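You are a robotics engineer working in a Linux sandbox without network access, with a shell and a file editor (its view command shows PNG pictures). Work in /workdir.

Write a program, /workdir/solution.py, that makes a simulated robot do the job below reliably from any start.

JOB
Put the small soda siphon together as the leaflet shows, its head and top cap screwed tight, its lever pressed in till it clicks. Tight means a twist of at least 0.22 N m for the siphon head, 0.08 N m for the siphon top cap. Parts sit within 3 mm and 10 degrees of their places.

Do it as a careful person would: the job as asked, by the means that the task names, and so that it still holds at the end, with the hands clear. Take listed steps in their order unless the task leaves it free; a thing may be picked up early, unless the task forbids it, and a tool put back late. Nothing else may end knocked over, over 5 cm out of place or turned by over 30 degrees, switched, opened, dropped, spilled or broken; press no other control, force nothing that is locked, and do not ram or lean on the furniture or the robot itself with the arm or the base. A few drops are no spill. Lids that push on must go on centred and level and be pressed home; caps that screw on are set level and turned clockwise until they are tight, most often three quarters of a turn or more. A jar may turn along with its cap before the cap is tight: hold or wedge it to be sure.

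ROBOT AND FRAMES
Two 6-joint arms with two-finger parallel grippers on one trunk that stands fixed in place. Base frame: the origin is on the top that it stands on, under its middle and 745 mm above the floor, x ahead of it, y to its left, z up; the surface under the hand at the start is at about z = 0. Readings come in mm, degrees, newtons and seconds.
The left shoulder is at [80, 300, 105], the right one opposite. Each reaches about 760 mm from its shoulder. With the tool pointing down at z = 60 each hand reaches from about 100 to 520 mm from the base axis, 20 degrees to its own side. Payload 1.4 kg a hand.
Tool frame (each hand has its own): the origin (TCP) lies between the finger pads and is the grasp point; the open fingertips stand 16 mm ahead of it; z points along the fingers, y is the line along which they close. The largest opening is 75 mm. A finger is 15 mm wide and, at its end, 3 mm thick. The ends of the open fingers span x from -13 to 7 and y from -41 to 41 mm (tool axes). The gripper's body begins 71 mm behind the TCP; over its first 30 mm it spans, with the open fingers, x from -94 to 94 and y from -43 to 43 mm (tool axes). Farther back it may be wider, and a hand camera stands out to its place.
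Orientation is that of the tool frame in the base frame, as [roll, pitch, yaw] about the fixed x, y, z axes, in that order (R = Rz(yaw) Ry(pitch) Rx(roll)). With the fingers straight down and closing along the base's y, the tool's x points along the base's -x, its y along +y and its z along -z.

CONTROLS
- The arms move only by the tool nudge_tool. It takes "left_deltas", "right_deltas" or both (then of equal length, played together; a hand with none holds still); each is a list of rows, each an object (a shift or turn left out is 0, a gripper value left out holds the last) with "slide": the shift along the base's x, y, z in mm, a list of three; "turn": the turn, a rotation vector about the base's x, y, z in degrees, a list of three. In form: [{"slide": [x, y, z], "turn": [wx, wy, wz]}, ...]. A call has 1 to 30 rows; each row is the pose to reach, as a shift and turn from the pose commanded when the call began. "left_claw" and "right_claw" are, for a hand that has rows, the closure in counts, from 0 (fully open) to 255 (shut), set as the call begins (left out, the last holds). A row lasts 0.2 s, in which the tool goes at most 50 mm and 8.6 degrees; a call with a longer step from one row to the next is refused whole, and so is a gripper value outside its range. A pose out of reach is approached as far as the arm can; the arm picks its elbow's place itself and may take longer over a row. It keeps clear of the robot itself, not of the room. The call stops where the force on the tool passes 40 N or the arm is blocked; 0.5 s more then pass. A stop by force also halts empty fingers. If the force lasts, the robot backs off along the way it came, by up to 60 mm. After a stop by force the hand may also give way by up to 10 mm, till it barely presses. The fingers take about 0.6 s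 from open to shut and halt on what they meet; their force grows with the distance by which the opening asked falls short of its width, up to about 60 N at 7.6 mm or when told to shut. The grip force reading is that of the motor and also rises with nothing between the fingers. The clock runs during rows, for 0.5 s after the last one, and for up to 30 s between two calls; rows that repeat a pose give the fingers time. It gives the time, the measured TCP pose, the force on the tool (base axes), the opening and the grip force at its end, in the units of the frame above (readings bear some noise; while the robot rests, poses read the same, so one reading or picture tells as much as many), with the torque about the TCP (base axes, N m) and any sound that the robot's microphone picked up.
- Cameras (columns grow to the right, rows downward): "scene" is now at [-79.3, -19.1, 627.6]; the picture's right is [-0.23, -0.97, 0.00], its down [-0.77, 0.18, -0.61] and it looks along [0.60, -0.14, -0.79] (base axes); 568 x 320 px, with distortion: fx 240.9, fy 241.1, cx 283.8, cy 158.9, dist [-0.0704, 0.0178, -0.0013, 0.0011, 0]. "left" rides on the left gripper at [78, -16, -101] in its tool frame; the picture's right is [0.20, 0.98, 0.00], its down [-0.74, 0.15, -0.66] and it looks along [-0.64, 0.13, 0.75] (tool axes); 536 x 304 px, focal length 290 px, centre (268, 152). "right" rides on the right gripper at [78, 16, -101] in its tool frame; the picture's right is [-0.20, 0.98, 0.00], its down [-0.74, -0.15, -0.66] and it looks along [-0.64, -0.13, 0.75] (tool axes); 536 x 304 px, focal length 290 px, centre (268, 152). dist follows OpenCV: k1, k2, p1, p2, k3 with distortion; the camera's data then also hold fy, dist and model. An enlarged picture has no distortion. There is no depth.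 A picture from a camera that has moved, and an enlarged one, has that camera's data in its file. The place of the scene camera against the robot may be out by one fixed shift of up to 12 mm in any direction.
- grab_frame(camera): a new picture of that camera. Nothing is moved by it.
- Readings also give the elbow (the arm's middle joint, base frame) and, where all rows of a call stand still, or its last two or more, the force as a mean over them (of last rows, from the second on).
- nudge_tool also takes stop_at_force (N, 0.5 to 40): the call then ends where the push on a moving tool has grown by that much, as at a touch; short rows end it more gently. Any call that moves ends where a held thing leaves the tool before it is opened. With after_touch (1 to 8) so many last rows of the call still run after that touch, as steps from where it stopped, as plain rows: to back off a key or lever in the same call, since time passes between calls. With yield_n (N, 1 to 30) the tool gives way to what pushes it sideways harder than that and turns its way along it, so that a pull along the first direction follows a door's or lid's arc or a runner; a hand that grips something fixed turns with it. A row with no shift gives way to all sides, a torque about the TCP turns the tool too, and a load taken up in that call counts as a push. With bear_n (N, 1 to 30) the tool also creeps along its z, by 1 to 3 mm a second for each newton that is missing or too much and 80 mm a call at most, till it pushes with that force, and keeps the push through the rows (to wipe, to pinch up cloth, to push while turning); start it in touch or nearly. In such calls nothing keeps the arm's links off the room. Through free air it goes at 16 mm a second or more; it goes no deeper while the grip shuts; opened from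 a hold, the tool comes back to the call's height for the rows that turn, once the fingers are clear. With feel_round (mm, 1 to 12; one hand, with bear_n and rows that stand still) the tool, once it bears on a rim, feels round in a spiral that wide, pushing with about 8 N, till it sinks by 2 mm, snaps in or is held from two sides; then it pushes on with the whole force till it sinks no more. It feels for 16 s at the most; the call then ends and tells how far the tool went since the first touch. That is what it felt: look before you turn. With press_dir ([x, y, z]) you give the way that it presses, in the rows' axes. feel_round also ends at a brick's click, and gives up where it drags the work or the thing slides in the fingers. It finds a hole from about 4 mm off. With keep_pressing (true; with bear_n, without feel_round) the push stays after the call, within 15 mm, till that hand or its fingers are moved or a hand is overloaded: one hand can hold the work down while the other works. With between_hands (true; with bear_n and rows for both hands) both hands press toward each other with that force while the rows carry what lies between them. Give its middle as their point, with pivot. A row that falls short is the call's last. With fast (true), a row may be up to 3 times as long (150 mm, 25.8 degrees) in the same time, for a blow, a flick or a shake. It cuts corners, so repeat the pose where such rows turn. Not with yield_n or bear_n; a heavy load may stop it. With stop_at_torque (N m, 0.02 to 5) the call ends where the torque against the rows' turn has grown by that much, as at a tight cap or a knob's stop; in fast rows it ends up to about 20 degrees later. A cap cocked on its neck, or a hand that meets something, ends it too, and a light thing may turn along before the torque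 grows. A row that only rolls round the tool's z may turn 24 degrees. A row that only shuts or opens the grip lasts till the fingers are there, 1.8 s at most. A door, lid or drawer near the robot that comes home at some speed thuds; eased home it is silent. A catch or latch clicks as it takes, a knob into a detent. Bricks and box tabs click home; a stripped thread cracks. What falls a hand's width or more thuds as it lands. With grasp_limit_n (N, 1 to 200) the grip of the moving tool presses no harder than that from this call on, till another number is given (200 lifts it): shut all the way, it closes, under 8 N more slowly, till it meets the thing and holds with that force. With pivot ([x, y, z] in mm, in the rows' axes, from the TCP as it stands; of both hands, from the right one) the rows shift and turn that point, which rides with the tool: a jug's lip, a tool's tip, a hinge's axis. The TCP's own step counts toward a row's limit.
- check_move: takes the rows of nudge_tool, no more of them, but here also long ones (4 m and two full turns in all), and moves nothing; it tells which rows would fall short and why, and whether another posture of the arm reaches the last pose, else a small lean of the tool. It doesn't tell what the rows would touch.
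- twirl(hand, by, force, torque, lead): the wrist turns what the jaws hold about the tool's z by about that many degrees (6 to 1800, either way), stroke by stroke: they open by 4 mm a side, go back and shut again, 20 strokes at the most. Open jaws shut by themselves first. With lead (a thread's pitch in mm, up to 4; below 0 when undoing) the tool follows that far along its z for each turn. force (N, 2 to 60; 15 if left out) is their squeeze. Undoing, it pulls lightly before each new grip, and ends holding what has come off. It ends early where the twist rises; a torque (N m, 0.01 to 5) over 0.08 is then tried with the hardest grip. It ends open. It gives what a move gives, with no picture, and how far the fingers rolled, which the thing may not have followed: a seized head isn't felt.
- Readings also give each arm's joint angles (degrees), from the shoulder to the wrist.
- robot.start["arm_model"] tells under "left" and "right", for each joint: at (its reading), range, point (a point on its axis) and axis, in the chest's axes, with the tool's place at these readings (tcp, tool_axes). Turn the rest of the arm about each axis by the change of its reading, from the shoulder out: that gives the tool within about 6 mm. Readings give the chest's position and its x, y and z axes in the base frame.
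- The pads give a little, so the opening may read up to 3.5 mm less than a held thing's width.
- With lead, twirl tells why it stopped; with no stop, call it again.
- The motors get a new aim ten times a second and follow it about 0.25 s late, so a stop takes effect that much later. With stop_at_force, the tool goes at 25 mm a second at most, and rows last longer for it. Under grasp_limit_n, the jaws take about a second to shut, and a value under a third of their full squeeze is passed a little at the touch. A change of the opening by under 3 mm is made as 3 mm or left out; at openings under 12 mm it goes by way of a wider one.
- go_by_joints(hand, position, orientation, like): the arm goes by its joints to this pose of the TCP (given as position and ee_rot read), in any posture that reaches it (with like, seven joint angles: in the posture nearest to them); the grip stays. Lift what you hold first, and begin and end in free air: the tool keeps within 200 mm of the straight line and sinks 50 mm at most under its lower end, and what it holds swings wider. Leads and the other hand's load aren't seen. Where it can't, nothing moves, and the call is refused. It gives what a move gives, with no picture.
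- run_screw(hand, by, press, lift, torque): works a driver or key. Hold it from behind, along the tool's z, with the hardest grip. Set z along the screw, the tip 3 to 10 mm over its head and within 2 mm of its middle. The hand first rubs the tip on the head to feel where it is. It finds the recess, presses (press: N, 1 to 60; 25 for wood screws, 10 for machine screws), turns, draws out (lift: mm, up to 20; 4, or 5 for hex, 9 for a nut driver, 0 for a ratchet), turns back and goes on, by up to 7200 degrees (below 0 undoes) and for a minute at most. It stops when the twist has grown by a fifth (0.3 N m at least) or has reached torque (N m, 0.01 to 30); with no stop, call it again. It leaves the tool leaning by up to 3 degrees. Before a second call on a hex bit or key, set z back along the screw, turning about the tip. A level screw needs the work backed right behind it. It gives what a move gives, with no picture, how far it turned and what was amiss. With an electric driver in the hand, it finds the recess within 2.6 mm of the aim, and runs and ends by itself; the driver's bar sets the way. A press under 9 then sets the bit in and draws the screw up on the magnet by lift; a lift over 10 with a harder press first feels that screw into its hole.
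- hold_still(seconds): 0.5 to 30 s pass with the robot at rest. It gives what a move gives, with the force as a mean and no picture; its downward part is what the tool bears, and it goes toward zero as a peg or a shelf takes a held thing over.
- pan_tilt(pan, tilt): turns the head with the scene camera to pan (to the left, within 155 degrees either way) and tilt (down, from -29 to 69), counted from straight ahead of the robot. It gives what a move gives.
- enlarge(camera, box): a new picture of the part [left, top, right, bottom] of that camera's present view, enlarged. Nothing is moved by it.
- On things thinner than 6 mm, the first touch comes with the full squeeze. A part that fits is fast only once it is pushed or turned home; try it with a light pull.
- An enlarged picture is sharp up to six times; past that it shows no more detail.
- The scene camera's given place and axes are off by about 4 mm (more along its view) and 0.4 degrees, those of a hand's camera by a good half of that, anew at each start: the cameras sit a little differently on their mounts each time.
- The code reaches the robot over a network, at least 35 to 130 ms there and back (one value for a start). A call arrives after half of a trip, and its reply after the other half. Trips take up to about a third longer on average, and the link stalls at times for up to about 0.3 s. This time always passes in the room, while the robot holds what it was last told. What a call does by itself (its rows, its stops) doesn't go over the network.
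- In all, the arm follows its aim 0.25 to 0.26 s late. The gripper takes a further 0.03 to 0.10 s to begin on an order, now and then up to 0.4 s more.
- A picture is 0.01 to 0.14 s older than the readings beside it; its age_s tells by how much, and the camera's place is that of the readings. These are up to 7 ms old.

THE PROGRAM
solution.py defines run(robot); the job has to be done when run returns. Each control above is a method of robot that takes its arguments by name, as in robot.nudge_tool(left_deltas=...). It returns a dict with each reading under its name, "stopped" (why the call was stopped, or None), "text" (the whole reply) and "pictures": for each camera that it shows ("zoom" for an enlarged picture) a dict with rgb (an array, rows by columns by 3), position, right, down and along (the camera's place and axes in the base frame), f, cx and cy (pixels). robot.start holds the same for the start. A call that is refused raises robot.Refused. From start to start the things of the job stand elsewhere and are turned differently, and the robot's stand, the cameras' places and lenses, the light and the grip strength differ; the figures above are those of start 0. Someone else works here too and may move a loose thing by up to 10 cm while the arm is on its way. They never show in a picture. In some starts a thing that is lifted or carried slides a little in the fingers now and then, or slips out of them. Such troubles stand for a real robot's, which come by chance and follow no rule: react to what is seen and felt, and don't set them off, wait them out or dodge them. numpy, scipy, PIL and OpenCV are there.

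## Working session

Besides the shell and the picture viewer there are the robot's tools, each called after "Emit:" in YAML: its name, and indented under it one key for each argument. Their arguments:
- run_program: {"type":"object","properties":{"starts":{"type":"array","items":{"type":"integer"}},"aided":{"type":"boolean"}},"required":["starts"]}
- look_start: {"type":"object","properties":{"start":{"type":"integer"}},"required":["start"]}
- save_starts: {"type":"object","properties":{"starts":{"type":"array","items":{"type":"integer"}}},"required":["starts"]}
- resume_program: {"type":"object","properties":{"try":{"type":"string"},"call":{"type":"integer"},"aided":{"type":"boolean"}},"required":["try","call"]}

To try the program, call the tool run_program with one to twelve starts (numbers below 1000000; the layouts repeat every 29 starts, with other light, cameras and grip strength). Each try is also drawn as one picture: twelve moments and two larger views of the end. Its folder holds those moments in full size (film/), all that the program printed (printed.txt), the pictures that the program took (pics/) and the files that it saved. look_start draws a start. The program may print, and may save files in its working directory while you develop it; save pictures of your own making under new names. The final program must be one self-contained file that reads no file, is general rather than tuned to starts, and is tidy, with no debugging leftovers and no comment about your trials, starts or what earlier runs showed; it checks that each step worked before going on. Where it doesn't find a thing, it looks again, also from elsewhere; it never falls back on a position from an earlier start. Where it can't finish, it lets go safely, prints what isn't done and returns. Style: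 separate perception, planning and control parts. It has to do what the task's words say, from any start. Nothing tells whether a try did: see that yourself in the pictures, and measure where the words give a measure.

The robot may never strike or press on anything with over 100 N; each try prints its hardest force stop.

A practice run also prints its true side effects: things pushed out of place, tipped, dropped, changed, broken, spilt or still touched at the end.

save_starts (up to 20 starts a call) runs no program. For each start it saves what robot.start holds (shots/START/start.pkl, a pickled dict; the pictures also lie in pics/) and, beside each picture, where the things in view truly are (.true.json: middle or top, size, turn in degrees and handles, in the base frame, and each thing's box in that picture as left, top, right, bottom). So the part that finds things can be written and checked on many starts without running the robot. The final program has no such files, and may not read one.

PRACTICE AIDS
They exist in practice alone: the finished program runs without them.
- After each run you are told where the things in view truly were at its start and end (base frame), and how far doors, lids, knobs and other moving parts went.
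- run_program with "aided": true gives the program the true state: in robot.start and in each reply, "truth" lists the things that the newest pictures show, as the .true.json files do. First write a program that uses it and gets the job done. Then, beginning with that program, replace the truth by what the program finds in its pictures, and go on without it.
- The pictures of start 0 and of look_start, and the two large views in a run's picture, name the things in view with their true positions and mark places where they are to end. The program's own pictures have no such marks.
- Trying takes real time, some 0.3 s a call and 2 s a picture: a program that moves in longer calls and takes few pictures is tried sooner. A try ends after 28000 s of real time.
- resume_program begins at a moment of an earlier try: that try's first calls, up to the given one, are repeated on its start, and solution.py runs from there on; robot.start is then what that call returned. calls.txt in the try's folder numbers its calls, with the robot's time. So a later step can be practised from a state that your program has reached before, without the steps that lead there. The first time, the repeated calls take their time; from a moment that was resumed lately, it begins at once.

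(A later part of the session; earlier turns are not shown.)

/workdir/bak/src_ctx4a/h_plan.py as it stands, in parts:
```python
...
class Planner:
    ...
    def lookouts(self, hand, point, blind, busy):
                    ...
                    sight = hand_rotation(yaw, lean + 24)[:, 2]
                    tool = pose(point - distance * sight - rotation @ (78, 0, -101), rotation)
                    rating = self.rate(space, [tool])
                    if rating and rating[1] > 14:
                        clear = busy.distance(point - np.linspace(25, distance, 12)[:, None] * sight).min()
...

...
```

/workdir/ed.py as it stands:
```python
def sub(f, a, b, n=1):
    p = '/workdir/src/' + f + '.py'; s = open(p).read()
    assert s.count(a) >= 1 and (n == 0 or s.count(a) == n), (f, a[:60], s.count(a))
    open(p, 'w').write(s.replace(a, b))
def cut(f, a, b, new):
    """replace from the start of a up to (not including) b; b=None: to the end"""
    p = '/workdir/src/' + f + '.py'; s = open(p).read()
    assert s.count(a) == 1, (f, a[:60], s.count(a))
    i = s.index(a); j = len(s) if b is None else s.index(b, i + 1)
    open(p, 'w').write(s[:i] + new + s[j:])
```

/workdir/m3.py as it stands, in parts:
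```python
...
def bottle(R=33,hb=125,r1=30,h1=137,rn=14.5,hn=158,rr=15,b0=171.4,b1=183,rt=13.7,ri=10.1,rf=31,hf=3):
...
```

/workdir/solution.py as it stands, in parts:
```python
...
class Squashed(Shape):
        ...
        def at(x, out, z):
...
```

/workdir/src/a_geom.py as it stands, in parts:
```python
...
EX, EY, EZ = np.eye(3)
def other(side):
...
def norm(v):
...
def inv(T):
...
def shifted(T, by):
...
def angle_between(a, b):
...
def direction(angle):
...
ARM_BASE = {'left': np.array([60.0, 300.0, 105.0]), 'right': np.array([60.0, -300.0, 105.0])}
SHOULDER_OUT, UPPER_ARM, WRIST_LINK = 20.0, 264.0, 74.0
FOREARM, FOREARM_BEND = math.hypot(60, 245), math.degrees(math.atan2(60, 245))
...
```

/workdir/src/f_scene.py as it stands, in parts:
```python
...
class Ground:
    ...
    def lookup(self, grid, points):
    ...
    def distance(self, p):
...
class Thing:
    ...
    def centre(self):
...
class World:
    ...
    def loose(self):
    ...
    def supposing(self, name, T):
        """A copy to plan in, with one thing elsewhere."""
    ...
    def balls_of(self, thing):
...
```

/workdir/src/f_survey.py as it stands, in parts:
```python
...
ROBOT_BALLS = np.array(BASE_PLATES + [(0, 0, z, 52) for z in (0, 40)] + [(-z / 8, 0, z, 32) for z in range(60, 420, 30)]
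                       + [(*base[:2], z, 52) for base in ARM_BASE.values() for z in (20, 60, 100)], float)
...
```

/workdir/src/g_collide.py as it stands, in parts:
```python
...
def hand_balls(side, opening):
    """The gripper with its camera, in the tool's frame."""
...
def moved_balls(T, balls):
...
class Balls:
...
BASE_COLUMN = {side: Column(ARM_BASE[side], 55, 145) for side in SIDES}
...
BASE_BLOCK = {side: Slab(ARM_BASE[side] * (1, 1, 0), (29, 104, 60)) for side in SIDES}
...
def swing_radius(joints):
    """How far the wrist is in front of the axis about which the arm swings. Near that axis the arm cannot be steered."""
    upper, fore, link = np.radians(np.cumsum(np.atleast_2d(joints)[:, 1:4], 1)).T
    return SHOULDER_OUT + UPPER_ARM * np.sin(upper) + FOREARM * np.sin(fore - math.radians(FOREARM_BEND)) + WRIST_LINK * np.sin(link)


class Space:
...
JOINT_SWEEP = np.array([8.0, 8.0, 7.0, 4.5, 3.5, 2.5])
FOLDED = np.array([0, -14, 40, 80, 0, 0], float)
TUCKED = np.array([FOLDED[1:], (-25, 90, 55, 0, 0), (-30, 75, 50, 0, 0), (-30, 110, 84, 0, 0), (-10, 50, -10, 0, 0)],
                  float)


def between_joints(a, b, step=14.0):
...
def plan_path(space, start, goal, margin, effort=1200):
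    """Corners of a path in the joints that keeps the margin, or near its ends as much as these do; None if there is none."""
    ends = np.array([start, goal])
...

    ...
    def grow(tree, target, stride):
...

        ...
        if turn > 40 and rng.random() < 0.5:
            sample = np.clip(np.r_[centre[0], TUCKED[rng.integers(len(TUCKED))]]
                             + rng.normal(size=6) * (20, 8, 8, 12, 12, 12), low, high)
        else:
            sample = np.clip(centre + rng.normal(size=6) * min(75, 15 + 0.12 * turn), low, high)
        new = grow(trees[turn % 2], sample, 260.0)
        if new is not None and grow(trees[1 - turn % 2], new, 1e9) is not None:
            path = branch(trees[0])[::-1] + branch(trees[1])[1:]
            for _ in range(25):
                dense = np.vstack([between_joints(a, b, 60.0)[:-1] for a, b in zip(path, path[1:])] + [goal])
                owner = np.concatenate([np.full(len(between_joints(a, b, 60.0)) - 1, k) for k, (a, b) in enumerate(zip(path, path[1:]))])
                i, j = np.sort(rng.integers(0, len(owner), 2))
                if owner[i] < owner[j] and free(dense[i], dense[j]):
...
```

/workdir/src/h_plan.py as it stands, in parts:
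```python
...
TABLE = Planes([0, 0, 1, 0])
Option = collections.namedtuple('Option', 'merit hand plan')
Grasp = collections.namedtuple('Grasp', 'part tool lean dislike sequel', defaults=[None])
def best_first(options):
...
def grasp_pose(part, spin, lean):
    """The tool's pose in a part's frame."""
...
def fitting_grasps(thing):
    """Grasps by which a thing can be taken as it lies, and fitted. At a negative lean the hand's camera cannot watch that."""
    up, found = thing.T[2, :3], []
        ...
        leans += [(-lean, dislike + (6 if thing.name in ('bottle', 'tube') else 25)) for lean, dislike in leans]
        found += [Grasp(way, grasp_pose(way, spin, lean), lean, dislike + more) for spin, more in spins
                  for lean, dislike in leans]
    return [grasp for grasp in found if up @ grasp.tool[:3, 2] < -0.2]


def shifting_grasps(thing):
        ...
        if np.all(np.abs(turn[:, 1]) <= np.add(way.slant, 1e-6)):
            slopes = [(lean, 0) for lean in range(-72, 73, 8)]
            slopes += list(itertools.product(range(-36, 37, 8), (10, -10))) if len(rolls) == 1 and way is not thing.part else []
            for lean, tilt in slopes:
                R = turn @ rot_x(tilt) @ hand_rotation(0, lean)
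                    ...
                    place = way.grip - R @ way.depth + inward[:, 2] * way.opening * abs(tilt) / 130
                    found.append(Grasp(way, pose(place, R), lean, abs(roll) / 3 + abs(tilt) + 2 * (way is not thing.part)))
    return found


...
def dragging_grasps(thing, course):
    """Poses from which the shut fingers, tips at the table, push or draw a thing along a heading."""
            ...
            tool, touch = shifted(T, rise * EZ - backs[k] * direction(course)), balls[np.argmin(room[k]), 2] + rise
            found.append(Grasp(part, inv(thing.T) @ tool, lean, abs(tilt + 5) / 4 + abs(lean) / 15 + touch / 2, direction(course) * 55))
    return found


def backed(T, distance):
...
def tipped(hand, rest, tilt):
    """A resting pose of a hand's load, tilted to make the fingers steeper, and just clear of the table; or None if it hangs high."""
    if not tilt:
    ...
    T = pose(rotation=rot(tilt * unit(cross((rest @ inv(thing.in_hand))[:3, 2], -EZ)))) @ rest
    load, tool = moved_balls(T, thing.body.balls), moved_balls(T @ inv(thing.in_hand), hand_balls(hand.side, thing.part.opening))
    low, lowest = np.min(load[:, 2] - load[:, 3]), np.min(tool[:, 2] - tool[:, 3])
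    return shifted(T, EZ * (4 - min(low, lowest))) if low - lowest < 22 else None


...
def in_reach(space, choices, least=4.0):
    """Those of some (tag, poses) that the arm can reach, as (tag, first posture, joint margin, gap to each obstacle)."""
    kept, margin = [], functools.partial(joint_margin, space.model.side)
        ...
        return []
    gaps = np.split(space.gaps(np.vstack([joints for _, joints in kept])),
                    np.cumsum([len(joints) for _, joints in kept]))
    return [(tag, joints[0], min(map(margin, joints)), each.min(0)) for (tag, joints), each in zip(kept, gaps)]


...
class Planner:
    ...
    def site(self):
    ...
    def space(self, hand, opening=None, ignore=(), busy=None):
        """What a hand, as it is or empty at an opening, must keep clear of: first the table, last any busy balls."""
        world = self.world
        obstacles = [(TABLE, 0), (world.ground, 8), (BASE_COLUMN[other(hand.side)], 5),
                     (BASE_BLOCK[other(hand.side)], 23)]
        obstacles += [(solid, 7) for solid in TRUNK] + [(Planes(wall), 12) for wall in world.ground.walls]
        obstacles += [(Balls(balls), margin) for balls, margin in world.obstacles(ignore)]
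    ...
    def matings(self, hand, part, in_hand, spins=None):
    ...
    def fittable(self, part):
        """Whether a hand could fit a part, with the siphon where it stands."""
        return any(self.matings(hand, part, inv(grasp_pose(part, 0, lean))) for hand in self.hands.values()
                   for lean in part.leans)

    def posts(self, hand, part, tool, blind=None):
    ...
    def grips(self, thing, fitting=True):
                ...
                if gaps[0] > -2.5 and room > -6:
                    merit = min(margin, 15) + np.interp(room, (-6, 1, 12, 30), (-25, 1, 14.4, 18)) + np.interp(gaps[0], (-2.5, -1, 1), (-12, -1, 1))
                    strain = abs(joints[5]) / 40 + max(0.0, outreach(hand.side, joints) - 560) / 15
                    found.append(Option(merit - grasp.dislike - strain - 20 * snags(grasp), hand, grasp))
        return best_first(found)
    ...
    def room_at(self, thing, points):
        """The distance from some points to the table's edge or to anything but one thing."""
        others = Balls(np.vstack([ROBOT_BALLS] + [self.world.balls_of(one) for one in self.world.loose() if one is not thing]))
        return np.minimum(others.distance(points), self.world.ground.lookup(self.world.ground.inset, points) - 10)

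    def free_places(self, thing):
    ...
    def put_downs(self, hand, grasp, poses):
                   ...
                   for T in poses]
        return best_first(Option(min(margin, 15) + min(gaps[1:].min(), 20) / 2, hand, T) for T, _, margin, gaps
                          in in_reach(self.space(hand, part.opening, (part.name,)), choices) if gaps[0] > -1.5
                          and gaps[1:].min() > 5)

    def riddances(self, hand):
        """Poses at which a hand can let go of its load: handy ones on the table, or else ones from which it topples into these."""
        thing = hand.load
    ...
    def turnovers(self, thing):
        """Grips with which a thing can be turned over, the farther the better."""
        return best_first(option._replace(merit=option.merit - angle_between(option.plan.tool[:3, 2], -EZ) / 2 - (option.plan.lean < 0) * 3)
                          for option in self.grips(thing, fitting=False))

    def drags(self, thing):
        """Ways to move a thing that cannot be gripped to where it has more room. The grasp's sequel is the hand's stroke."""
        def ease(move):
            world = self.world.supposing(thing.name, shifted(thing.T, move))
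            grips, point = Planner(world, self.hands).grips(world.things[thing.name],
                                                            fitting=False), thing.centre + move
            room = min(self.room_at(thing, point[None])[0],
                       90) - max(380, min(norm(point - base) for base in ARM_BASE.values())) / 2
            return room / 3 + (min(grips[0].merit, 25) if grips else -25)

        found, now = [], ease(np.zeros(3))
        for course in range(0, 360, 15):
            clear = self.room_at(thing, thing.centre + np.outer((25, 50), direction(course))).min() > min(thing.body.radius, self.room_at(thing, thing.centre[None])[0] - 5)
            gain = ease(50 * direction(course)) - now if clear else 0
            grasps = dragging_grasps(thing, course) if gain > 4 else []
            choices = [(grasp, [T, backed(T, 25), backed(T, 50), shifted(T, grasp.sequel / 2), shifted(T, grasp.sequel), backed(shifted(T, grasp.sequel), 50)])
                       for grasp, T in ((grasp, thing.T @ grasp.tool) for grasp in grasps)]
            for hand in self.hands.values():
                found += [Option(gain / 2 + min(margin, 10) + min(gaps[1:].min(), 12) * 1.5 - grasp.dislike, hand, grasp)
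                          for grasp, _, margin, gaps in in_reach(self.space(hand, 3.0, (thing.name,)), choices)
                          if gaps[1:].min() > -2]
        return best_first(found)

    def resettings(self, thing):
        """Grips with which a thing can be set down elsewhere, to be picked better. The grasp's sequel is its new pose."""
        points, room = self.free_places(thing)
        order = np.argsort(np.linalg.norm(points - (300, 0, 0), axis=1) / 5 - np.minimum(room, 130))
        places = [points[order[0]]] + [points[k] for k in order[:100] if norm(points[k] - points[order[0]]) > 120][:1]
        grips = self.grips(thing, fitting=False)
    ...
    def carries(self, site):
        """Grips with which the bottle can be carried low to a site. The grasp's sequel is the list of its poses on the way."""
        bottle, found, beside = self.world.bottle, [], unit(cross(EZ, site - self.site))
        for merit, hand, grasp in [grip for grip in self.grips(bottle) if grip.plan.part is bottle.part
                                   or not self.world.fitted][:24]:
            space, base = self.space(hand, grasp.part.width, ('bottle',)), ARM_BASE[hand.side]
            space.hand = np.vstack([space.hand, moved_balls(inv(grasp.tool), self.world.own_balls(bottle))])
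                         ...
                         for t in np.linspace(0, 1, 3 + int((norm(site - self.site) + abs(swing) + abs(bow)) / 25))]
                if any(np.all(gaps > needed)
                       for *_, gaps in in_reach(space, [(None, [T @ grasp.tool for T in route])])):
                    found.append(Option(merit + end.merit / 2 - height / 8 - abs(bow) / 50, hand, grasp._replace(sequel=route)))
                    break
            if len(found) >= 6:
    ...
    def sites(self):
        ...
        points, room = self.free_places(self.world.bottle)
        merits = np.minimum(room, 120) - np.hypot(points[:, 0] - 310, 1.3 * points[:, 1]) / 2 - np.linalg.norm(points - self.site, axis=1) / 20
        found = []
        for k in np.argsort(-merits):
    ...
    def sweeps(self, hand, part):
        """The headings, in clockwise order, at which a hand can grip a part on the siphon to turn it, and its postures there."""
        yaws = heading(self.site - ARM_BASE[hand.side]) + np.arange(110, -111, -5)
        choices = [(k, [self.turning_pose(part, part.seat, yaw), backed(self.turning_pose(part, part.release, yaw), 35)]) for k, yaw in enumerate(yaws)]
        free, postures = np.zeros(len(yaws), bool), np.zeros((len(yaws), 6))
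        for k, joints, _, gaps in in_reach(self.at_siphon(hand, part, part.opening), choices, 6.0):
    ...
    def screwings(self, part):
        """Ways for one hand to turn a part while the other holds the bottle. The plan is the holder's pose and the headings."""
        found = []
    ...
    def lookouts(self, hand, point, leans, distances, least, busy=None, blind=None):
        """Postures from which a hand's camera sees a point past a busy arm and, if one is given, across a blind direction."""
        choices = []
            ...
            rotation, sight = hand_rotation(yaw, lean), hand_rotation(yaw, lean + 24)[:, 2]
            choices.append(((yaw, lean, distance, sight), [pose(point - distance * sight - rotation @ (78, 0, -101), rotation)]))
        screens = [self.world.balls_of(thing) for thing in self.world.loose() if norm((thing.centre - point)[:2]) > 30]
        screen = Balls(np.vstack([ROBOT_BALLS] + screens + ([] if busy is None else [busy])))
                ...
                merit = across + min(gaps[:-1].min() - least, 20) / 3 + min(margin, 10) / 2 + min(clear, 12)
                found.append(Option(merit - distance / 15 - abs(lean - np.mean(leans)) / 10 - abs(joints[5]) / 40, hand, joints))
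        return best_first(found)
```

```bash
cd /workdir && cat > e1.py <<'EOF'
from ed import *
f='g_collide'
sub(f, '''    """How far the wrist is in front of the axis about which the arm swings. Near that axis the arm cannot be steered."""
    upper, fore, link = np.radians(np.cumsum(np.atleast_2d(joints)[:, 1:4], 1)).T
    return SHOULDER_OUT + UPPER_ARM * np.sin(upper) + FOREARM * np.sin(fore - math.radians(FOREARM_BEND)) + WRIST_LINK * np.sin(link)
''', '''    """How far the wrist is in front of the axis about which the arm swings. Near that, the arm cannot be steered."""
    slopes = np.radians(np.cumsum(np.atleast_2d(joints)[:, 1:4], 1) - (0, FOREARM_BEND, 0))
    return SHOULDER_OUT + np.sin(slopes) @ (UPPER_ARM, FOREARM, WRIST_LINK)
''')
sub(f, '''FOLDED = np.array([0, -14, 40, 80, 0, 0], float)
TUCKED = np.array([FOLDED[1:], (-25, 90, 55, 0, 0), (-30, 75, 50, 0, 0), (-30, 110, 84, 0, 0), (-10, 50, -10, 0, 0)],
                  float)
''', '''FOLDED = np.array([0, -14, 40, 80, 0, 0], float)
TUCKED = np.array([FOLDED[1:], (-25, 90, 55, 0, 0), (-30, 75, 50, 0, 0), (-30, 110, 84, 0, 0), (-10, 50, -10, 0, 0)])
''')
sub(f, '''    """Corners of a path in the joints that keeps the margin, or near its ends as much as these do; None if there is none."""''',
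'''    """Corners of a path in the joints that keeps the margin, or near its ends as much as these do; or None."""''')
sub(f, '''            sample = np.clip(np.r_[centre[0], TUCKED[rng.integers(len(TUCKED))]]
                             + rng.normal(size=6) * (20, 8, 8, 12, 12, 12), low, high)
        else:
            sample = np.clip(centre + rng.normal(size=6) * min(75, 15 + 0.12 * turn), low, high)
        new = grow(trees[turn % 2], sample, 260.0)
''', '''            centre, spread = np.r_[centre[0], TUCKED[rng.integers(len(TUCKED))]], (20, 8, 8, 12, 12, 12)
        else:
            spread = min(75, 15 + 0.12 * turn)
        new = grow(trees[turn % 2], np.clip(centre + rng.normal(size=6) * spread, low, high), 260.0)
''')
sub(f, '''                dense = np.vstack([between_joints(a, b, 60.0)[:-1] for a, b in zip(path, path[1:])] + [goal])
                owner = np.concatenate([np.full(len(between_joints(a, b, 60.0)) - 1, k) for k, (a, b) in enumerate(zip(path, path[1:]))])
''', '''                legs = [between_joints(a, b, 60.0)[:-1] for a, b in zip(path, path[1:])]
                dense, owner = np.vstack(legs), np.repeat(np.arange(len(legs)), [len(leg) for leg in legs])
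''')
f='h_plan'
sub(f, '''    """Grasps by which a thing can be taken as it lies, and fitted. At a negative lean the hand's camera cannot watch that."""''',
'''    """Grasps by which a thing can be taken as it lies, and fitted. At a negative lean its camera cannot watch that."""''')
sub(f, '''        found += [Grasp(way, grasp_pose(way, spin, lean), lean, dislike + more) for spin, more in spins
                  for lean, dislike in leans]
''', '''        found += [Grasp(way, grasp_pose(way, spin, lean), lean, dislike + more)
                  for spin, more in spins for lean, dislike in leans]
''')
sub(f, '''            slopes = [(lean, 0) for lean in range(-72, 73, 8)]
            slopes += list(itertools.product(range(-36, 37, 8), (10, -10))) if len(rolls) == 1 and way is not thing.part else []
''', '''            slopes, spare = [(lean, 0) for lean in range(-72, 73, 8)], way is not thing.part
            if spare and len(rolls) == 1:
                slopes += itertools.product(range(-36, 37, 8), (10, -10))
''')
sub(f, "abs(roll) / 3 + abs(tilt) + 2 * (way is not thing.part)))", "abs(roll) / 3 + abs(tilt) + 2 * spare))")
sub(f, '''            found.append(Grasp(part, inv(thing.T) @ tool, lean, abs(tilt + 5) / 4 + abs(lean) / 15 + touch / 2, direction(course) * 55))
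''', '''            dislike = abs(tilt + 5) / 4 + abs(lean) / 15 + touch / 2
            found.append(Grasp(part, inv(thing.T) @ tool, lean, dislike, direction(course) * 55))
''')
sub(f, '''    """A resting pose of a hand's load, tilted to make the fingers steeper, and just clear of the table; or None if it hangs high."""''',
'''    """A resting pose of a hand's load, tilted to steepen the fingers, just clear of the table; None if it is high."""''')
sub(f, '''    load, tool = moved_balls(T, thing.body.balls), moved_balls(T @ inv(thing.in_hand), hand_balls(hand.side, thing.part.opening))
''', '''    load = moved_balls(T, thing.body.balls)
    tool = moved_balls(T @ inv(thing.in_hand), hand_balls(hand.side, thing.part.opening))
''')
sub(f, '''    """Those of some (tag, poses) that the arm can reach, as (tag, first posture, joint margin, gap to each obstacle)."""''',
'''    """Those of some (tag, poses) that the arm can reach, as (tag, first posture, joint margin, gaps to obstacles)."""''')
sub(f, '''    gaps = np.split(space.gaps(np.vstack([joints for _, joints in kept])),
                    np.cumsum([len(joints) for _, joints in kept]))
''', '''    postures = [joints for _, joints in kept]
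    gaps = np.split(space.gaps(np.vstack(postures)), np.cumsum([len(joints) for joints in postures]))
''')
sub(f, '''        world = self.world
        obstacles = [(TABLE, 0), (world.ground, 8), (BASE_COLUMN[other(hand.side)], 5),
                     (BASE_BLOCK[other(hand.side)], 23)]
''', '''        world, opposite = self.world, other(hand.side)
        obstacles = [(TABLE, 0), (world.ground, 8), (BASE_COLUMN[opposite], 5), (BASE_BLOCK[opposite], 23)]
''')
sub(f, '''        return any(self.matings(hand, part, inv(grasp_pose(part, 0, lean))) for hand in self.hands.values()
                   for lean in part.leans)
''', '''        return any(self.matings(hand, part, inv(grasp_pose(part, 0, lean)))
                   for hand in self.hands.values() for lean in part.leans)
''')
sub(f, '''                    merit = min(margin, 15) + np.interp(room, (-6, 1, 12, 30), (-25, 1, 14.4, 18)) + np.interp(gaps[0], (-2.5, -1, 1), (-12, -1, 1))
''', '''                    merit = min(margin, 15) + np.interp(room, (-6, 1, 12, 30), (-25, 1, 14.4, 18))
                    merit += np.interp(gaps[0], (-2.5, -1, 1), (-12, -1, 1))
''')
sub(f, '''        others = Balls(np.vstack([ROBOT_BALLS] + [self.world.balls_of(one) for one in self.world.loose() if one is not thing]))
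        return np.minimum(others.distance(points), self.world.ground.lookup(self.world.ground.inset, points) - 10)
''', '''        others = [ROBOT_BALLS] + [self.world.balls_of(one) for one in self.world.loose() if one is not thing]
        inset = self.world.ground.lookup(self.world.ground.inset, points)
        return np.minimum(Balls(np.vstack(others)).distance(points), inset - 10)
''')
sub(f, '''        return best_first(Option(min(margin, 15) + min(gaps[1:].min(), 20) / 2, hand, T) for T, _, margin, gaps
                          in in_reach(self.space(hand, part.opening, (part.name,)), choices) if gaps[0] > -1.5
                          and gaps[1:].min() > 5)
''', '''        return best_first(Option(min(margin, 15) + min(gaps[1:].min(), 20) / 2, hand, T)
                          for T, _, margin, gaps in in_reach(self.space(hand, part.opening, (part.name,)), choices)
                          if gaps[0] > -1.5 and gaps[1:].min() > 5)
''')
sub(f, '''        """Poses at which a hand can let go of its load: handy ones on the table, or else ones from which it topples into these."""''',
'''        """Poses at which a hand can let go of its load: handy ones, or else ones from which it topples into these."""''')
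sub(f, '''        return best_first(option._replace(merit=option.merit - angle_between(option.plan.tool[:3, 2], -EZ) / 2 - (option.plan.lean < 0) * 3)
                          for option in self.grips(thing, fitting=False))
''', '''        return best_first(Option(merit - angle_between(grasp.tool[:3, 2], -EZ) / 2 - (grasp.lean < 0) * 3, hand, grasp)
                          for merit, hand, grasp in self.grips(thing, fitting=False))
''')
cut(f, '''    def drags(self, thing):''', '''    def resettings(''', '''    def drags(self, thing):
        """Ways to move a thing that cannot be gripped to more room. The grasp's sequel is the hand's stroke."""
        def ease(move):
            world, point = self.world.supposing(thing.name, shifted(thing.T, move)), thing.centre + move
            grips = Planner(world, self.hands).grips(world.things[thing.name], fitting=False)
            stretch = max(380, min(norm(point - base) for base in ARM_BASE.values()))
            room = min(self.room_at(thing, point[None])[0], 90) - stretch / 2
            return room / 3 + (min(grips[0].merit, 25) if grips else -25)

        def way(grasp):
            start = thing.T @ grasp.tool
            middle, end = shifted(start, grasp.sequel / 2), shifted(start, grasp.sequel)
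            return [start, backed(start, 25), backed(start, 50), middle, end, backed(end, 50)]

        found, now = [], ease(np.zeros(3))
        needed = min(thing.body.radius, self.room_at(thing, thing.centre[None])[0] - 5)
        for course in range(0, 360, 15):
            clear = self.room_at(thing, thing.centre + np.outer((25, 50), direction(course))).min() > needed
            gain = ease(50 * direction(course)) - now if clear else 0
            choices = [(grasp, way(grasp)) for grasp in (dragging_grasps(thing, course) if gain > 4 else [])]
            for hand in self.hands.values():
                for grasp, _, margin, gaps in in_reach(self.space(hand, 3.0, (thing.name,)), choices):
                    if gaps[1:].min() > -2:
                        merit = gain / 2 + min(margin, 10) + min(gaps[1:].min(), 12) * 1.5
                        found.append(Option(merit - grasp.dislike, hand, grasp))
        return best_first(found)

''')
sub(f, '''        """Grips with which a thing can be set down elsewhere, to be picked better. The grasp's sequel is its new pose."""''',
'''        """Grips to set a thing down elsewhere with, to be picked better. The grasp's sequel is its new pose."""''')
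sub(f, '''        """Grips with which the bottle can be carried low to a site. The grasp's sequel is the list of its poses on the way."""''',
'''        """Grips to carry the bottle low to a site with. The grasp's sequel is the list of its poses on the way."""''')
sub(f, '''        for merit, hand, grasp in [grip for grip in self.grips(bottle) if grip.plan.part is bottle.part
                                   or not self.world.fitted][:24]:
''', '''        grips = [grip for grip in self.grips(bottle) if grip.plan.part is bottle.part or not self.world.fitted]
        for merit, hand, grasp in grips[:24]:
''')
sub(f, '''                if any(np.all(gaps > needed)
                       for *_, gaps in in_reach(space, [(None, [T @ grasp.tool for T in route])])):
                    found.append(Option(merit + end.merit / 2 - height / 8 - abs(bow) / 50, hand, grasp._replace(sequel=route)))
''', '''                reached = in_reach(space, [(None, [T @ grasp.tool for T in route])])
                if any(np.all(gaps > needed) for *_, gaps in reached):
                    worth = merit + end.merit / 2 - height / 8 - abs(bow) / 50
                    found.append(Option(worth, hand, grasp._replace(sequel=route)))
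''')
sub(f, '''        merits = np.minimum(room, 120) - np.hypot(points[:, 0] - 310, 1.3 * points[:, 1]) / 2 - np.linalg.norm(points - self.site, axis=1) / 20
''', '''        off_middle = np.hypot(points[:, 0] - 310, 1.3 * points[:, 1])
        merits = np.minimum(room, 120) - off_middle / 2 - np.linalg.norm(points - self.site, axis=1) / 20
''')
sub(f, '''        """The headings, in clockwise order, at which a hand can grip a part on the siphon to turn it, and its postures there."""''',
'''        """The headings, clockwise, at which a hand can grip a part on the siphon to turn it, and its postures there."""''')
sub(f, '''        choices = [(k, [self.turning_pose(part, part.seat, yaw), backed(self.turning_pose(part, part.release, yaw), 35)]) for k, yaw in enumerate(yaws)]
''', '''        at = functools.partial(self.turning_pose, part)
        choices = [(k, [at(part.seat, yaw), backed(at(part.release, yaw), 35)]) for k, yaw in enumerate(yaws)]
''')
sub(f, '''        """Ways for one hand to turn a part while the other holds the bottle. The plan is the holder's pose and the headings."""''',
'''        """Ways for a hand to turn a part as the other holds the bottle. The plan is that one's pose and two headings."""''')
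sub(f, '''        """Postures from which a hand's camera sees a point past a busy arm and, if one is given, across a blind direction."""''',
'''        """Postures from which a hand's camera sees a point past a busy arm and, if given, across a blind direction."""''')
sub(f, '''            choices.append(((yaw, lean, distance, sight), [pose(point - distance * sight - rotation @ (78, 0, -101), rotation)]))
''', '''            tool = pose(point - distance * sight - rotation @ (78, 0, -101), rotation)
            choices.append(((yaw, lean, distance, sight), [tool]))
''')
sub(f, '''                found.append(Option(merit - distance / 15 - abs(lean - np.mean(leans)) / 10 - abs(joints[5]) / 40, hand, joints))
''', '''                dislike = distance / 15 + abs(lean - np.mean(leans)) / 10 + abs(joints[5]) / 40
                found.append(Option(merit - dislike, hand, joints))
''')
EOF
python3 e1.py && cat src/k_hand.py
```

```text
# =====================================================================================
# Control: the link to the robot and the two hands
# =====================================================================================

class Trouble(Exception):
    """A step has gone wrong. It can be tried again after a new look."""


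class Link:
    """The robot's tools, and the newest readings that they gave."""

    def __init__(self, robot):
        self.robot, self.heard = robot, []
        self.note(robot.start)

    def note(self, reply):
        self.readings = reply
        self.poses = {side: read_pose(side, reply) for side in SIDES}

    def call(self, tool, **arguments):
        try:
            reply = getattr(self.robot, tool)(**arguments)
        except self.robot.Refused as refusal:
            raise Trouble(f'{tool} was refused: {refusal}') from None
        if 'clock' in reply:
            self.note(reply)
            reply['stopped'] = reply['stopped'] or next((line for line in reply['text'].splitlines() if 'out of reach' in line), None)
        if reply.get('heard'):
            self.heard.append(reply['heard'])
        return reply


def eased(costs):
    """Indices into a path, whose steps cost so many rows each, for rows that start and end gently."""
    total = np.cumsum(np.r_[0.0, costs])
    count = 1
    while True:
        k = np.arange(count) + 0.75
        rates = np.minimum(1.0, np.minimum(k, k[::-1]) / 2.0)
        if rates.sum() >= total[-1]:
            return np.interp(np.cumsum(rates) / rates.sum() * total[-1], total + 1e-9 * np.arange(len(total)),
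                             np.arange(len(total)))
        count += 1


class Hand:
    """An arm with its gripper. Poses are true ones, as far as the calibration knows; the aim is the joints' command."""

    PLAY = 0.11

    def __init__(self, link, model):
        self.link, self.model, self.side = link, model, model.side
        self.aim = self.read
        self.play = 0.0
        self.claw = 0
        self.load, self.width, self.attempts = None, 0.0, 0
        self.push, self.push_point, self.twist = np.zeros(3), np.zeros(3), 0.0

    @property
    def read(self):
        return inverse(self.side, self.link.poses[self.side])

    @property
    def joints(self):
        return self.read + (self.play, 0, 0, 0, 0, 0)

    @property
    def pose(self):
        return self.model.true_pose(self.joints)

    @property
    def opening(self):
        return self.link.readings[self.side + '_grip_width']

    @property
    def idle(self):
        return self.load is None and self.claw < 255

    @property
    def holds(self):
        """Whether the fingers are still as far apart as their load kept them."""
        return self.opening > self.width - min(4.0, self.width / 2)

    @property
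    def force(self):
        return np.array(self.link.readings[self.side + '_contact_force'], float)

    @property
    def torque(self):
        return np.array(self.link.readings[self.side + '_wrist_torque'], float)

    @property
    def lag(self):
        """How far the TCP is from where its aim should hold it: large where something is in the way."""
        return self.link.poses[self.side][:3, 3] - forward(self.side, self.aim - self.lead(self.read))[:3, 3]

    @property
    def hindrance(self):
        """How much of the lag is more than friction accounts for."""
        return norm(self.lag) - 7 - max(0.0, outreach(self.side, self.aim) - 400) / 25

    @property
    def strain(self):
        """How far the joints trail their aim, beyond what the hand's push accounts for."""
        return self.aim - self.joints - self.lead(self.joints)

    def lead(self, joints):
        """How far the aim must be ahead of the soft joints for the hand's push and its twist about the upright."""
        if not self.push.any() and not self.twist:
            return np.zeros(6)
        return levers(self.side, joints, self.push_point) @ np.r_[self.push, 0, 0, self.twist] / JOINT_SPRING

    def exert(self, up=0.0, point=(0, 0, 0), twist=0.0):
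        """From the next move on, push upward with so many newtons at a point of the tool's frame, and twist."""
        self.push, self.push_point, self.twist = up * EZ, np.array(point, float), twist

    def effort(self, point=(0, 0, 0), twisting=False):
        """The force with which a point of the tool's frame pushes on the room, and the twist, by the strain of the joints."""
        A = levers(self.side, self.read, point)[:, [0, 1, 2, 5] if twisting else [0, 1, 2]]
        strain = (self.aim - self.read) * JOINT_SPRING
        return np.linalg.lstsq(A / JOINT_FRICTION[:, None], strain / JOINT_FRICTION, rcond=None)[0]

    def balls(self, bare=False):
        """The balls of the hand and, unless it is taken bare, of its load."""
        own = hand_balls(self.side, self.opening)
        return own if bare or self.load is None else np.vstack([own, moved_balls(self.load.in_hand, self.load.body.balls)])

    def arm_balls(self, joints=None, bare=False):
        """The balls of the whole arm as it stands, or in some postures."""
        centres, radii = arm_balls(self.model, self.joints if joints is None else joints, self.balls(bare))
        return np.c_[centres.reshape(-1, 3), np.tile(radii, len(centres))]

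    def joints_for(self, T, give=1.0):
        """The posture for a pose. A joint that would pass its limit by no more than so many degrees stays there."""
        joints = self.model.joints_for(T)
        if joint_margin(self.side, joints) < -give:
            raise Trouble(f'the {self.side} hand cannot reach its goal')
        return np.clip(joints, JOINT_LOW[self.side] - 1, JOINT_HIGH[self.side] + 1)

    def send(self, aims, **options):
        """One call, with a row for each aim. Gives the reply."""
        start, before = forward(self.side, self.aim), self.read[0]
        rows = [{'slide': (T[:3, 3] - start[:3, 3]).tolist(), 'turn': rotvec(T[:3, :3] @ start[:3, :3].T).tolist()}
                for T in (forward(self.side, aim) for aim in aims)]
        reply = self.link.call('nudge_tool', **{self.side + '_deltas': rows}, **options)
        for swing in np.diff([before] + [aim[0] + before - self.aim[0] for aim in aims[:-1]] + [self.read[0]]):
            self.play = float(np.clip(self.play - swing, -self.PLAY, self.PLAY))
        self.aim = self.read if reply['stopped'] or 'bear_n' in options else aims[-1]
        return reply

    def follow(self, path, speed=36.0, turn=7.5, **options):
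        """Run through a dense path of aims at so many millimetres and degrees a row. Gives why it stopped, or None."""
        path = np.array(path)
        poses = [forward(self.side, aim) for aim in path]
        costs = np.array([max(np.divide(gap(a, b), (speed, turn))) for a, b in zip(poses, poses[1:])])
        costs = np.maximum(costs, np.abs(np.diff(path, axis=0)).max(1) / 10.0)
        calls = math.ceil(costs.sum() / 24 + 1e-6)
        ends = np.minimum(np.searchsorted(np.cumsum(costs), costs.sum() * np.arange(1, calls + 1) / calls) + 1,
                          len(costs))
        for first, last in zip(np.r_[0, ends[:-1]], ends):
            at = first + eased(costs[first:last])
            stopped = self.send(np.stack([np.interp(at, np.arange(len(path)), q) for q in path.T], 1),
                                **options)['stopped']
            if stopped:
                return stopped
        return None

    def require(self, stopped):
        if stopped:
            raise Trouble(f'the {self.side} hand was stopped: {stopped}')

    def travel(self, corners, speed=36.0):
        """Follow a planned path through free air."""
        path = np.vstack([between_joints(a, b, 8.0)[1:] for a, b in zip(corners, corners[1:])])
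        self.require(self.follow([self.aim] + [joints + self.lead(joints) for joints in path], speed))
        if self.hindrance > 2:
            self.send([self.aim])
        if self.hindrance > 2:
            self.aim = self.read
            raise Trouble(f'the {self.side} hand fell short of its goal')

    def sweep(self, poses, keep_lag=False, give=1.0, **options):
        """Go through closely spaced poses. The joints' present lag is kept, or fades out."""
        lag = self.strain
        fade = np.ones(len(poses)) if keep_lag else np.linspace(1, 0, len(poses) + 1)[1:]
        path = [self.joints_for(T, give) for T in poses]
        return self.follow([self.aim] + [q + self.lead(q) + lag * share for q, share in zip(path, fade)], **options)

    def line(self, goal, speed=12.0, keep_lag=False):
        """Go straight to a pose, or as nearly as the joints' limits allow."""
        start = self.pose
        count = 1 + int(max(np.divide(gap(start, goal), (5.0, 2.0))))
        self.require(self.sweep([blend(start, goal, (k + 1) / count) for k in range(count)], keep_lag, 8.0, speed=speed, turn=5.0))

    def miss(self, goal, point=(0, 0, 0)):
        """From a point of the tool's frame to where it would be with the hand at the goal."""
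        return apply(goal, point) - apply(self.pose, point)

    def reach(self, goal, point=(0, 0, 0), across=0.6, rise=1.0, speed=12.0):
        """Go to a pose in a straight line, and creep till a point of the tool's frame is that near to its place.
        The joints stick and slip, so their lag is averaged over the tries, and the later tries ask for less."""
        joints, trim = self.joints_for(goal), 0.0
        if max(np.divide(gap(self.pose, goal), (4.0, 2.0))) > 1:
            self.line(goal, speed)
        for attempt in range(18):
            miss = self.miss(goal, point)
            if max(norm(miss[:2]) / across, abs(miss[2]) / rise, gap(self.pose, goal)[1] / 0.9) < max(1.0, attempt / 8):
                return
            if self.hindrance > 0:
                self.line(self.pose)
                break
            trim = (trim + self.strain) / 2
            self.require(self.send([joints + self.lead(joints) + trim + 0.3 * (joints - self.joints)])['stopped'])
        if norm(self.miss(goal, point)) > 4:
            raise Trouble(f'the {self.side} hand is held back')

    def set_claw(self, counts, **options):
        self.claw = counts
        return self.send([self.aim], **{self.side + '_claw': counts}, **options)

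    def relax(self, keep_weight=False):
        """Stop pushing, and stay."""
        if not (keep_weight and self.load):
            self.exert()
        self.line(self.pose, 8.0)

    def open(self, width=75.0):
        self.load = None
        self.exert()
        counts = round(255 * (1 - width / 75.0))
        if counts != self.claw:
            self.set_claw(counts, grasp_limit_n=200)

    def pinch(self, width):
        """Bring the fingers to an opening, as for a soft thing that any set force would crush."""
        self.open(width)
        self.send([self.aim])

    def close(self, force):
        """Shut the fingers with that force, and wait till they rest. Gives the opening."""
        self.set_claw(255, grasp_limit_n=force)
        for _ in range(4):
            before = self.opening
            self.send([self.aim])
            if abs(self.opening - before) < 0.5:
                break
        return self.opening
```

```bash
cd /workdir && cat src/m_moves.py
```

```text
# =====================================================================================
# Control: moving through the room, picking up and putting down
# =====================================================================================

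class Mover:
    """The two arms at work among the things. Each of its moves leaves the hands in free air, also where it fails."""

    def __init__(self, robot):
        self.link = Link(robot)
        self.world = World()
        self.calibration = Calibration()
        self.hands = {side: Hand(self.link, self.calibration.models[side]) for side in SIDES}
        self.eyes = Eyes(self.link, self.hands, self.calibration, self.world)
        self.planner = Planner(self.world, self.hands)
        self.tried, self.held_at = [], None

    def partner(self, hand):
        return self.hands[other(hand.side)]

    @staticmethod
    def rise(hand, height=285.0):
        """Straight up from whatever is between the fingers, leaning no more than the wrist needs."""
        start, lean, poses = hand.pose, 0.0, []
        axis = direction(heading(start[:3, 3] - ARM_BASE[hand.side]) - 90)
        for z in np.arange(start[2, 3] + 5, height, 5.0):
            while True:
                T = pose((*start[:2, 3], z), rot(axis * lean) @ start[:3, :3])
                if joint_margin(hand.side, hand.model.joints_for(T)) > 3 or lean > 60:
                    break
                lean += 0.5
            poses.append(T)
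        if poses:
            hand.require(hand.sweep(poses, speed=25.0))

    def drive(self, hand, goal):
        """Take an arm to a posture on a free path, if there is one. Tells whether there was."""
        space = self.planner.space(hand, busy=self.partner(hand).arm_balls())
        gaps = space.gaps(goal)[0]
        for margin in (22.0, 9.0) if gaps[-2] > -3 and gaps.min() > -9 else ():
            path = plan_path(space, hand.joints, goal, margin)
            if path is not None:
                hand.travel(path)
                return True
        return False

    def go(self, hand, goal):
        """Take an arm to a posture. An idle partner makes way."""
        partner, there = self.partner(hand), hand.arm_balls(goal)
        crowded = (Balls(partner.arm_balls()).distance(there[:, :3]) - there[:, 3]).min() < 55
        if crowded and partner.idle or not self.drive(hand, goal):
            if partner.idle:
                self.rest(partner, there)
            if not self.drive(hand, goal):
                raise Trouble(f'there is no free path for the {hand.side} arm')

    def rest(self, hand, shun=None):
        goal = self.planner.rests(hand, shun)
        if np.abs(goal - hand.joints).max() > 4 and not self.drive(hand, goal):
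            raise Trouble(f'the {hand.side} arm cannot get out of the way')

    def confirm(self, hand, thing, reach=None):
        if not self.eyes.sight(hand, thing, reach):
            thing.suspect = True
            raise Trouble(f'the {thing.name} is not where it was')

    def round_siphon(self, height):
        """The cameras that may show the siphon at a height: first all as they stand, then each hand's from lookouts."""
        yield SIDES + ('scene',)
        point, blind = self.planner.site + EZ * height, None
        for hand in list(self.hands.values()) * 2:
            busy = self.partner(hand).arm_balls()
            for lookout in self.planner.lookouts(hand, point, (25, 35, 45), (190, 220), 12, busy,
                                                 blind)[:1] if hand.idle else ():
                hand.open()
                self.go(hand, lookout.plan)
                blind = heading(point - self.eyes.camera(hand.side).eye)
                yield (hand.side,)

    def find_seated(self, thing, guess):
        """The pose of a part that should sit on the siphon, seen from as many lookouts as it takes; or None."""
        poses = (self.eyes.seated(thing, cameras[:2], guess)
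                 for cameras in self.round_siphon(max(guess[2, 3], 170) - 5))
        return next((T for T in poses if T is not None), None)

    def find_slot(self):
        """The heading of the slot for the lever. If that is in doubt, it is seen from as many lookouts as it takes."""
        if not self.world.bottle.oriented:
            for hand in self.hands.values():
                if hand.load is not None:
                    self.rest(hand)
            if not any(map(self.eyes.find_spout, self.round_siphon(205))):
                self.world.bottle.suspect = True
                raise Trouble('the spout cannot be seen')
        return slot_heading(self.world)

    def look_down_on(self, thing, hands):
        """Bring the camera of a free hand over a thing, where its known height tells how far away it is. Gives the hand, or None."""
        point, lookouts = apply(thing.T, thing.shape.middle), []
        for hand in (hand for hand in hands if hand.load is None):
            busy = None if self.partner(hand).idle else self.partner(hand).arm_balls()
            lookouts += self.planner.lookouts(hand, point, (0, 12, 24, 33), (210, 260), 25, busy)
        for _, hand, joints in best_first(lookouts)[:1]:
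            hand.open()
            self.go(hand, joints)
            if thing.name == 'tube' and self.world.things['stand'].T is not None:
                self.eyes.glance(hand, self.world.things['stand'])
            return hand
        return None

    def approach(self, thing, choose):
        """Bring a hand before the best of some grasps, and choose anew by what it sees from there. Gives the hand and the grasp."""
        def standoff(option):
            return backed(thing.T @ option.plan.tool, option.plan.part.standoff)

        hand, earlier = self.look_down_on(thing, [option.hand for option in choose()[:1]]), list(self.tried)
        if hand is not None:
            self.confirm(hand, thing)
        for visit in range(4):
            options = best_first(option._replace(merit=option.merit - wariness(earlier, option.hand, standoff(option)))
                                 for option in choose())
            if not options:
                break
            for option in options if visit else ():
                if option.hand is hand and option.merit > options[0].merit - 6 and np.all(np.less(gap(hand.pose, standoff(option)), (28, 20))):
                    return hand, option.plan
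            merit, hand, grasp = options[0]
            print('approach', thing.name, hand.side, len(options), f'merit {merit:.0f} lean {grasp.lean}', hand.model.joints_for(thing.T @ grasp.tool))  # dev
            self.tried.append((hand, standoff(options[0])))
            hand.open(grasp.part.opening)
            self.go(hand, hand.joints_for(standoff(options[0])))
            self.confirm(hand, thing)
            reach = Balls(moved_balls(thing.T @ grasp.tool, hand.balls()))
            for neighbour in self.world.loose():
                balls = self.world.balls_of(neighbour)
                if 2 < neighbour.doubt and (reach.distance(balls[:, :3]) - balls[:, 3]).min() < neighbour.doubt + 2:
                    self.eyes.glance(hand, neighbour)
        thing.suspect = thing.dim = thing.dim or not thing.body.vivid
        raise Trouble(f'there is no way to grip the {thing.name}')

    def pick(self, thing, choose):
        """Pick a thing up from the table by one of the grasps that choose offers. Gives the hand and the grasp."""
        hand, grasp = self.approach(thing, choose)
        part = grasp.part
        hand.open(part.opening)
        try:
            hand.line(backed(thing.T @ grasp.tool, part.standoff - 26))
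            self.confirm(hand, thing, 5)
            hand.reach(thing.T @ grasp.tool, part.depth, across=0.7, rise=0.7, speed=8)
            state(hand, 'at grasp')  # dev
            self.grip(hand, thing, part)
        except Exception:
            thing.suspect, thing.landmark = True, None
            hand.open(part.opening)
            hand.line(backed(hand.pose, part.standoff))
            raise
        hand.line(shifted(hand.pose, EZ * part.lift), speed=8)
        state(hand, 'lifted')  # dev
        self.check_load(hand)
        return hand, grasp

    @staticmethod
    def grip(hand, thing, part):
        in_hand = inv(hand.pose) @ thing.T
        if part.name == 'seal':
            hand.pinch(part.width - 3.5)
            in_hand = in_hand @ pose(rotation=rot_z(heading(in_hand[1, :3]) - 90))
            thing.shape = Squashed(thing.body.shape, (hand.opening + 1.8) / part.width)
        elif not part.width - 5 < hand.close(part.squeeze) < part.width + 3:
            state(hand, 'bad grip')  # dev
            raise Trouble(f'the grip on the {thing.name} failed')
        thing.in_hand = shifted(in_hand, -EY * apply(in_hand, part.grip)[1])
        thing.T = thing.landmark = thing.scene_ray = None
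        hand.load, hand.width, hand.attempts = thing, hand.opening, 0
        hand.exert(part.weight, apply(thing.in_hand, thing.body.centre))

    def check_load(self, hand):
        """See how a hand holds its load now. If that is gone, the hand opens."""
        thing = hand.load
        seen = hand.holds and (self.eyes.inspect(hand) or self.eyes.inspect(hand, 14.0))
        if not seen:
            self.link.call('hold_still', seconds=1.0)
        if not hand.holds or not seen and thing.name == 'seal':
            hand.open(thing.part.opening)
            thing.lose()
            raise Trouble(f'the {thing.name} has left the hand')
        return seen

    def put_down(self, hand, part, T):
        """Set the load down at a pose on the table, from a little above it. If that is no resting pose, it has to be found anew."""
        thing = hand.load
        self.check_load(hand)
        hand.reach(shifted(T, 5 * EZ) @ inv(thing.in_hand), across=2.0, speed=8)
        hand.line(shifted(T, -2.5 * EZ) @ inv(thing.in_hand), speed=5, keep_lag=True)
        state(hand, 'put down')  # dev
        hand.relax()
        thing.place(settled(thing.body, hand.pose @ thing.in_hand), 4.0)
        thing.shape = thing.body.shape
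        hand.open(part.opening)
        hand.line(backed(hand.pose, part.standoff))
        if gap(T, settled(thing.body, T))[1] > 5:
            thing.lose()
        else:
            self.confirm(hand, thing)

    def carry_bottle(self, site):
        hand, grasp = self.pick(self.world.bottle, lambda: self.planner.carries(site))
        if self.partner(hand).idle:
            self.rest(self.partner(hand),
                      hand.arm_balls(np.array([hand.joints_for(T @ grasp.tool) for T in grasp.sequel])))
        route = [T @ inv(hand.load.in_hand) for T in grasp.sequel]
        hand.line(route[0])
        hand.require(hand.sweep([blend(a, b, t) for a, b in zip(route, route[1:]) for t in (0.25, 0.5, 0.75, 1)], speed=20, turn=5))
        self.put_down(hand, grasp.part, pose(site, rot_z(heading(grasp.sequel[-1][:3, 0]))))

    def reset(self, thing):
        """Lay a thing down elsewhere, turned so that it can be picked for fitting."""
        hand, grasp = self.pick(thing, lambda: self.planner.resettings(thing))
        tool = grasp.sequel @ grasp.tool
        self.go(hand, hand.joints_for(shifted(tool, EZ * grasp.part.lift)))
        self.put_down(hand, grasp.part, settled(thing.body, tool @ thing.in_hand))

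    def turn_over(self, thing):
        hand, grasp = self.pick(thing, lambda: self.planner.turnovers(thing))
        self.lay_down(hand, grasp.part)

    def drag(self, thing):
        """Move a thing over the table with the tips of the shut fingers. It has to be found anew after that."""
        hand, grasp = self.approach(thing, lambda: self.planner.drags(thing))
        start = thing.T @ grasp.tool
        try:
            hand.line(backed(start, 25))
            hand.reach(start, (0, 0, 14), across=1.5, speed=8)
            hand.line(shifted(start, grasp.sequel), speed=5)
        finally:
            thing.place(shifted(thing.T, 0.9 * (hand.pose - start)[:3, 3] * (1, 1, 0)), 15.0)
            thing.landmark, thing.dim, thing.tumbled = None, True, True
            hand.line(backed(shifted(hand.pose, -0.08 * grasp.sequel), 50))

    def lay_down(self, hand, part=None):
        """Get rid of a hand's load, gently."""
        part = part or hand.load.part
        if self.partner(hand).idle:
            self.rest(self.partner(hand))
        for _, _, T in self.planner.riddances(hand)[:3]:
            if self.drive(hand, hand.joints_for(shifted(T, EZ * part.lift) @ inv(hand.load.in_hand))):
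                return self.put_down(hand, part, T)
        raise Trouble(f'there is no place to lay the {part.name} down')

    @contextlib.contextmanager
    def holding(self, hand, hold):
        """Hold the bottle by its body meanwhile."""
        bottle, hold = self.world.bottle, shifted(hold, -self.planner.site)
        hand.open()
        self.go(hand, hand.joints_for(backed(shifted(hold, self.planner.site), 60)))
        self.confirm(hand, bottle)
        try:
            hand.line(backed(shifted(hold, self.planner.site), 45))
            hand.reach(shifted(hold, self.planner.site), speed=8)
            if abs(hand.close(40) - bottle.part.width + 1) > 5:
                raise Trouble('the grip on the bottle failed')
            hand.relax()
            state(hand, 'holding')  # dev
            bottle.landmark = None
            self.take_hold(hand)
            try:
                yield
            finally:
                hand.relax()
                self.follow_hold(hand)
        finally:
            bottle.landmark, bottle.doubt = None, 4.0
            hand.open()
            hand.line(backed(hand.pose, 60))

    def take_hold(self, hand):
        """Take down which point of a hand that holds the bottle is on the bottle's axis."""
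        self.held_at = apply(inv(hand.pose), self.planner.site + EZ * hand.pose[2, 3])

    def follow_hold(self, hand):
        """A holding arm gives way. Take down where it has the bottle now."""
        self.world.bottle.T = pose(apply(hand.pose, self.held_at) * (1, 1, 0), self.world.bottle.T[:3, :3])
```

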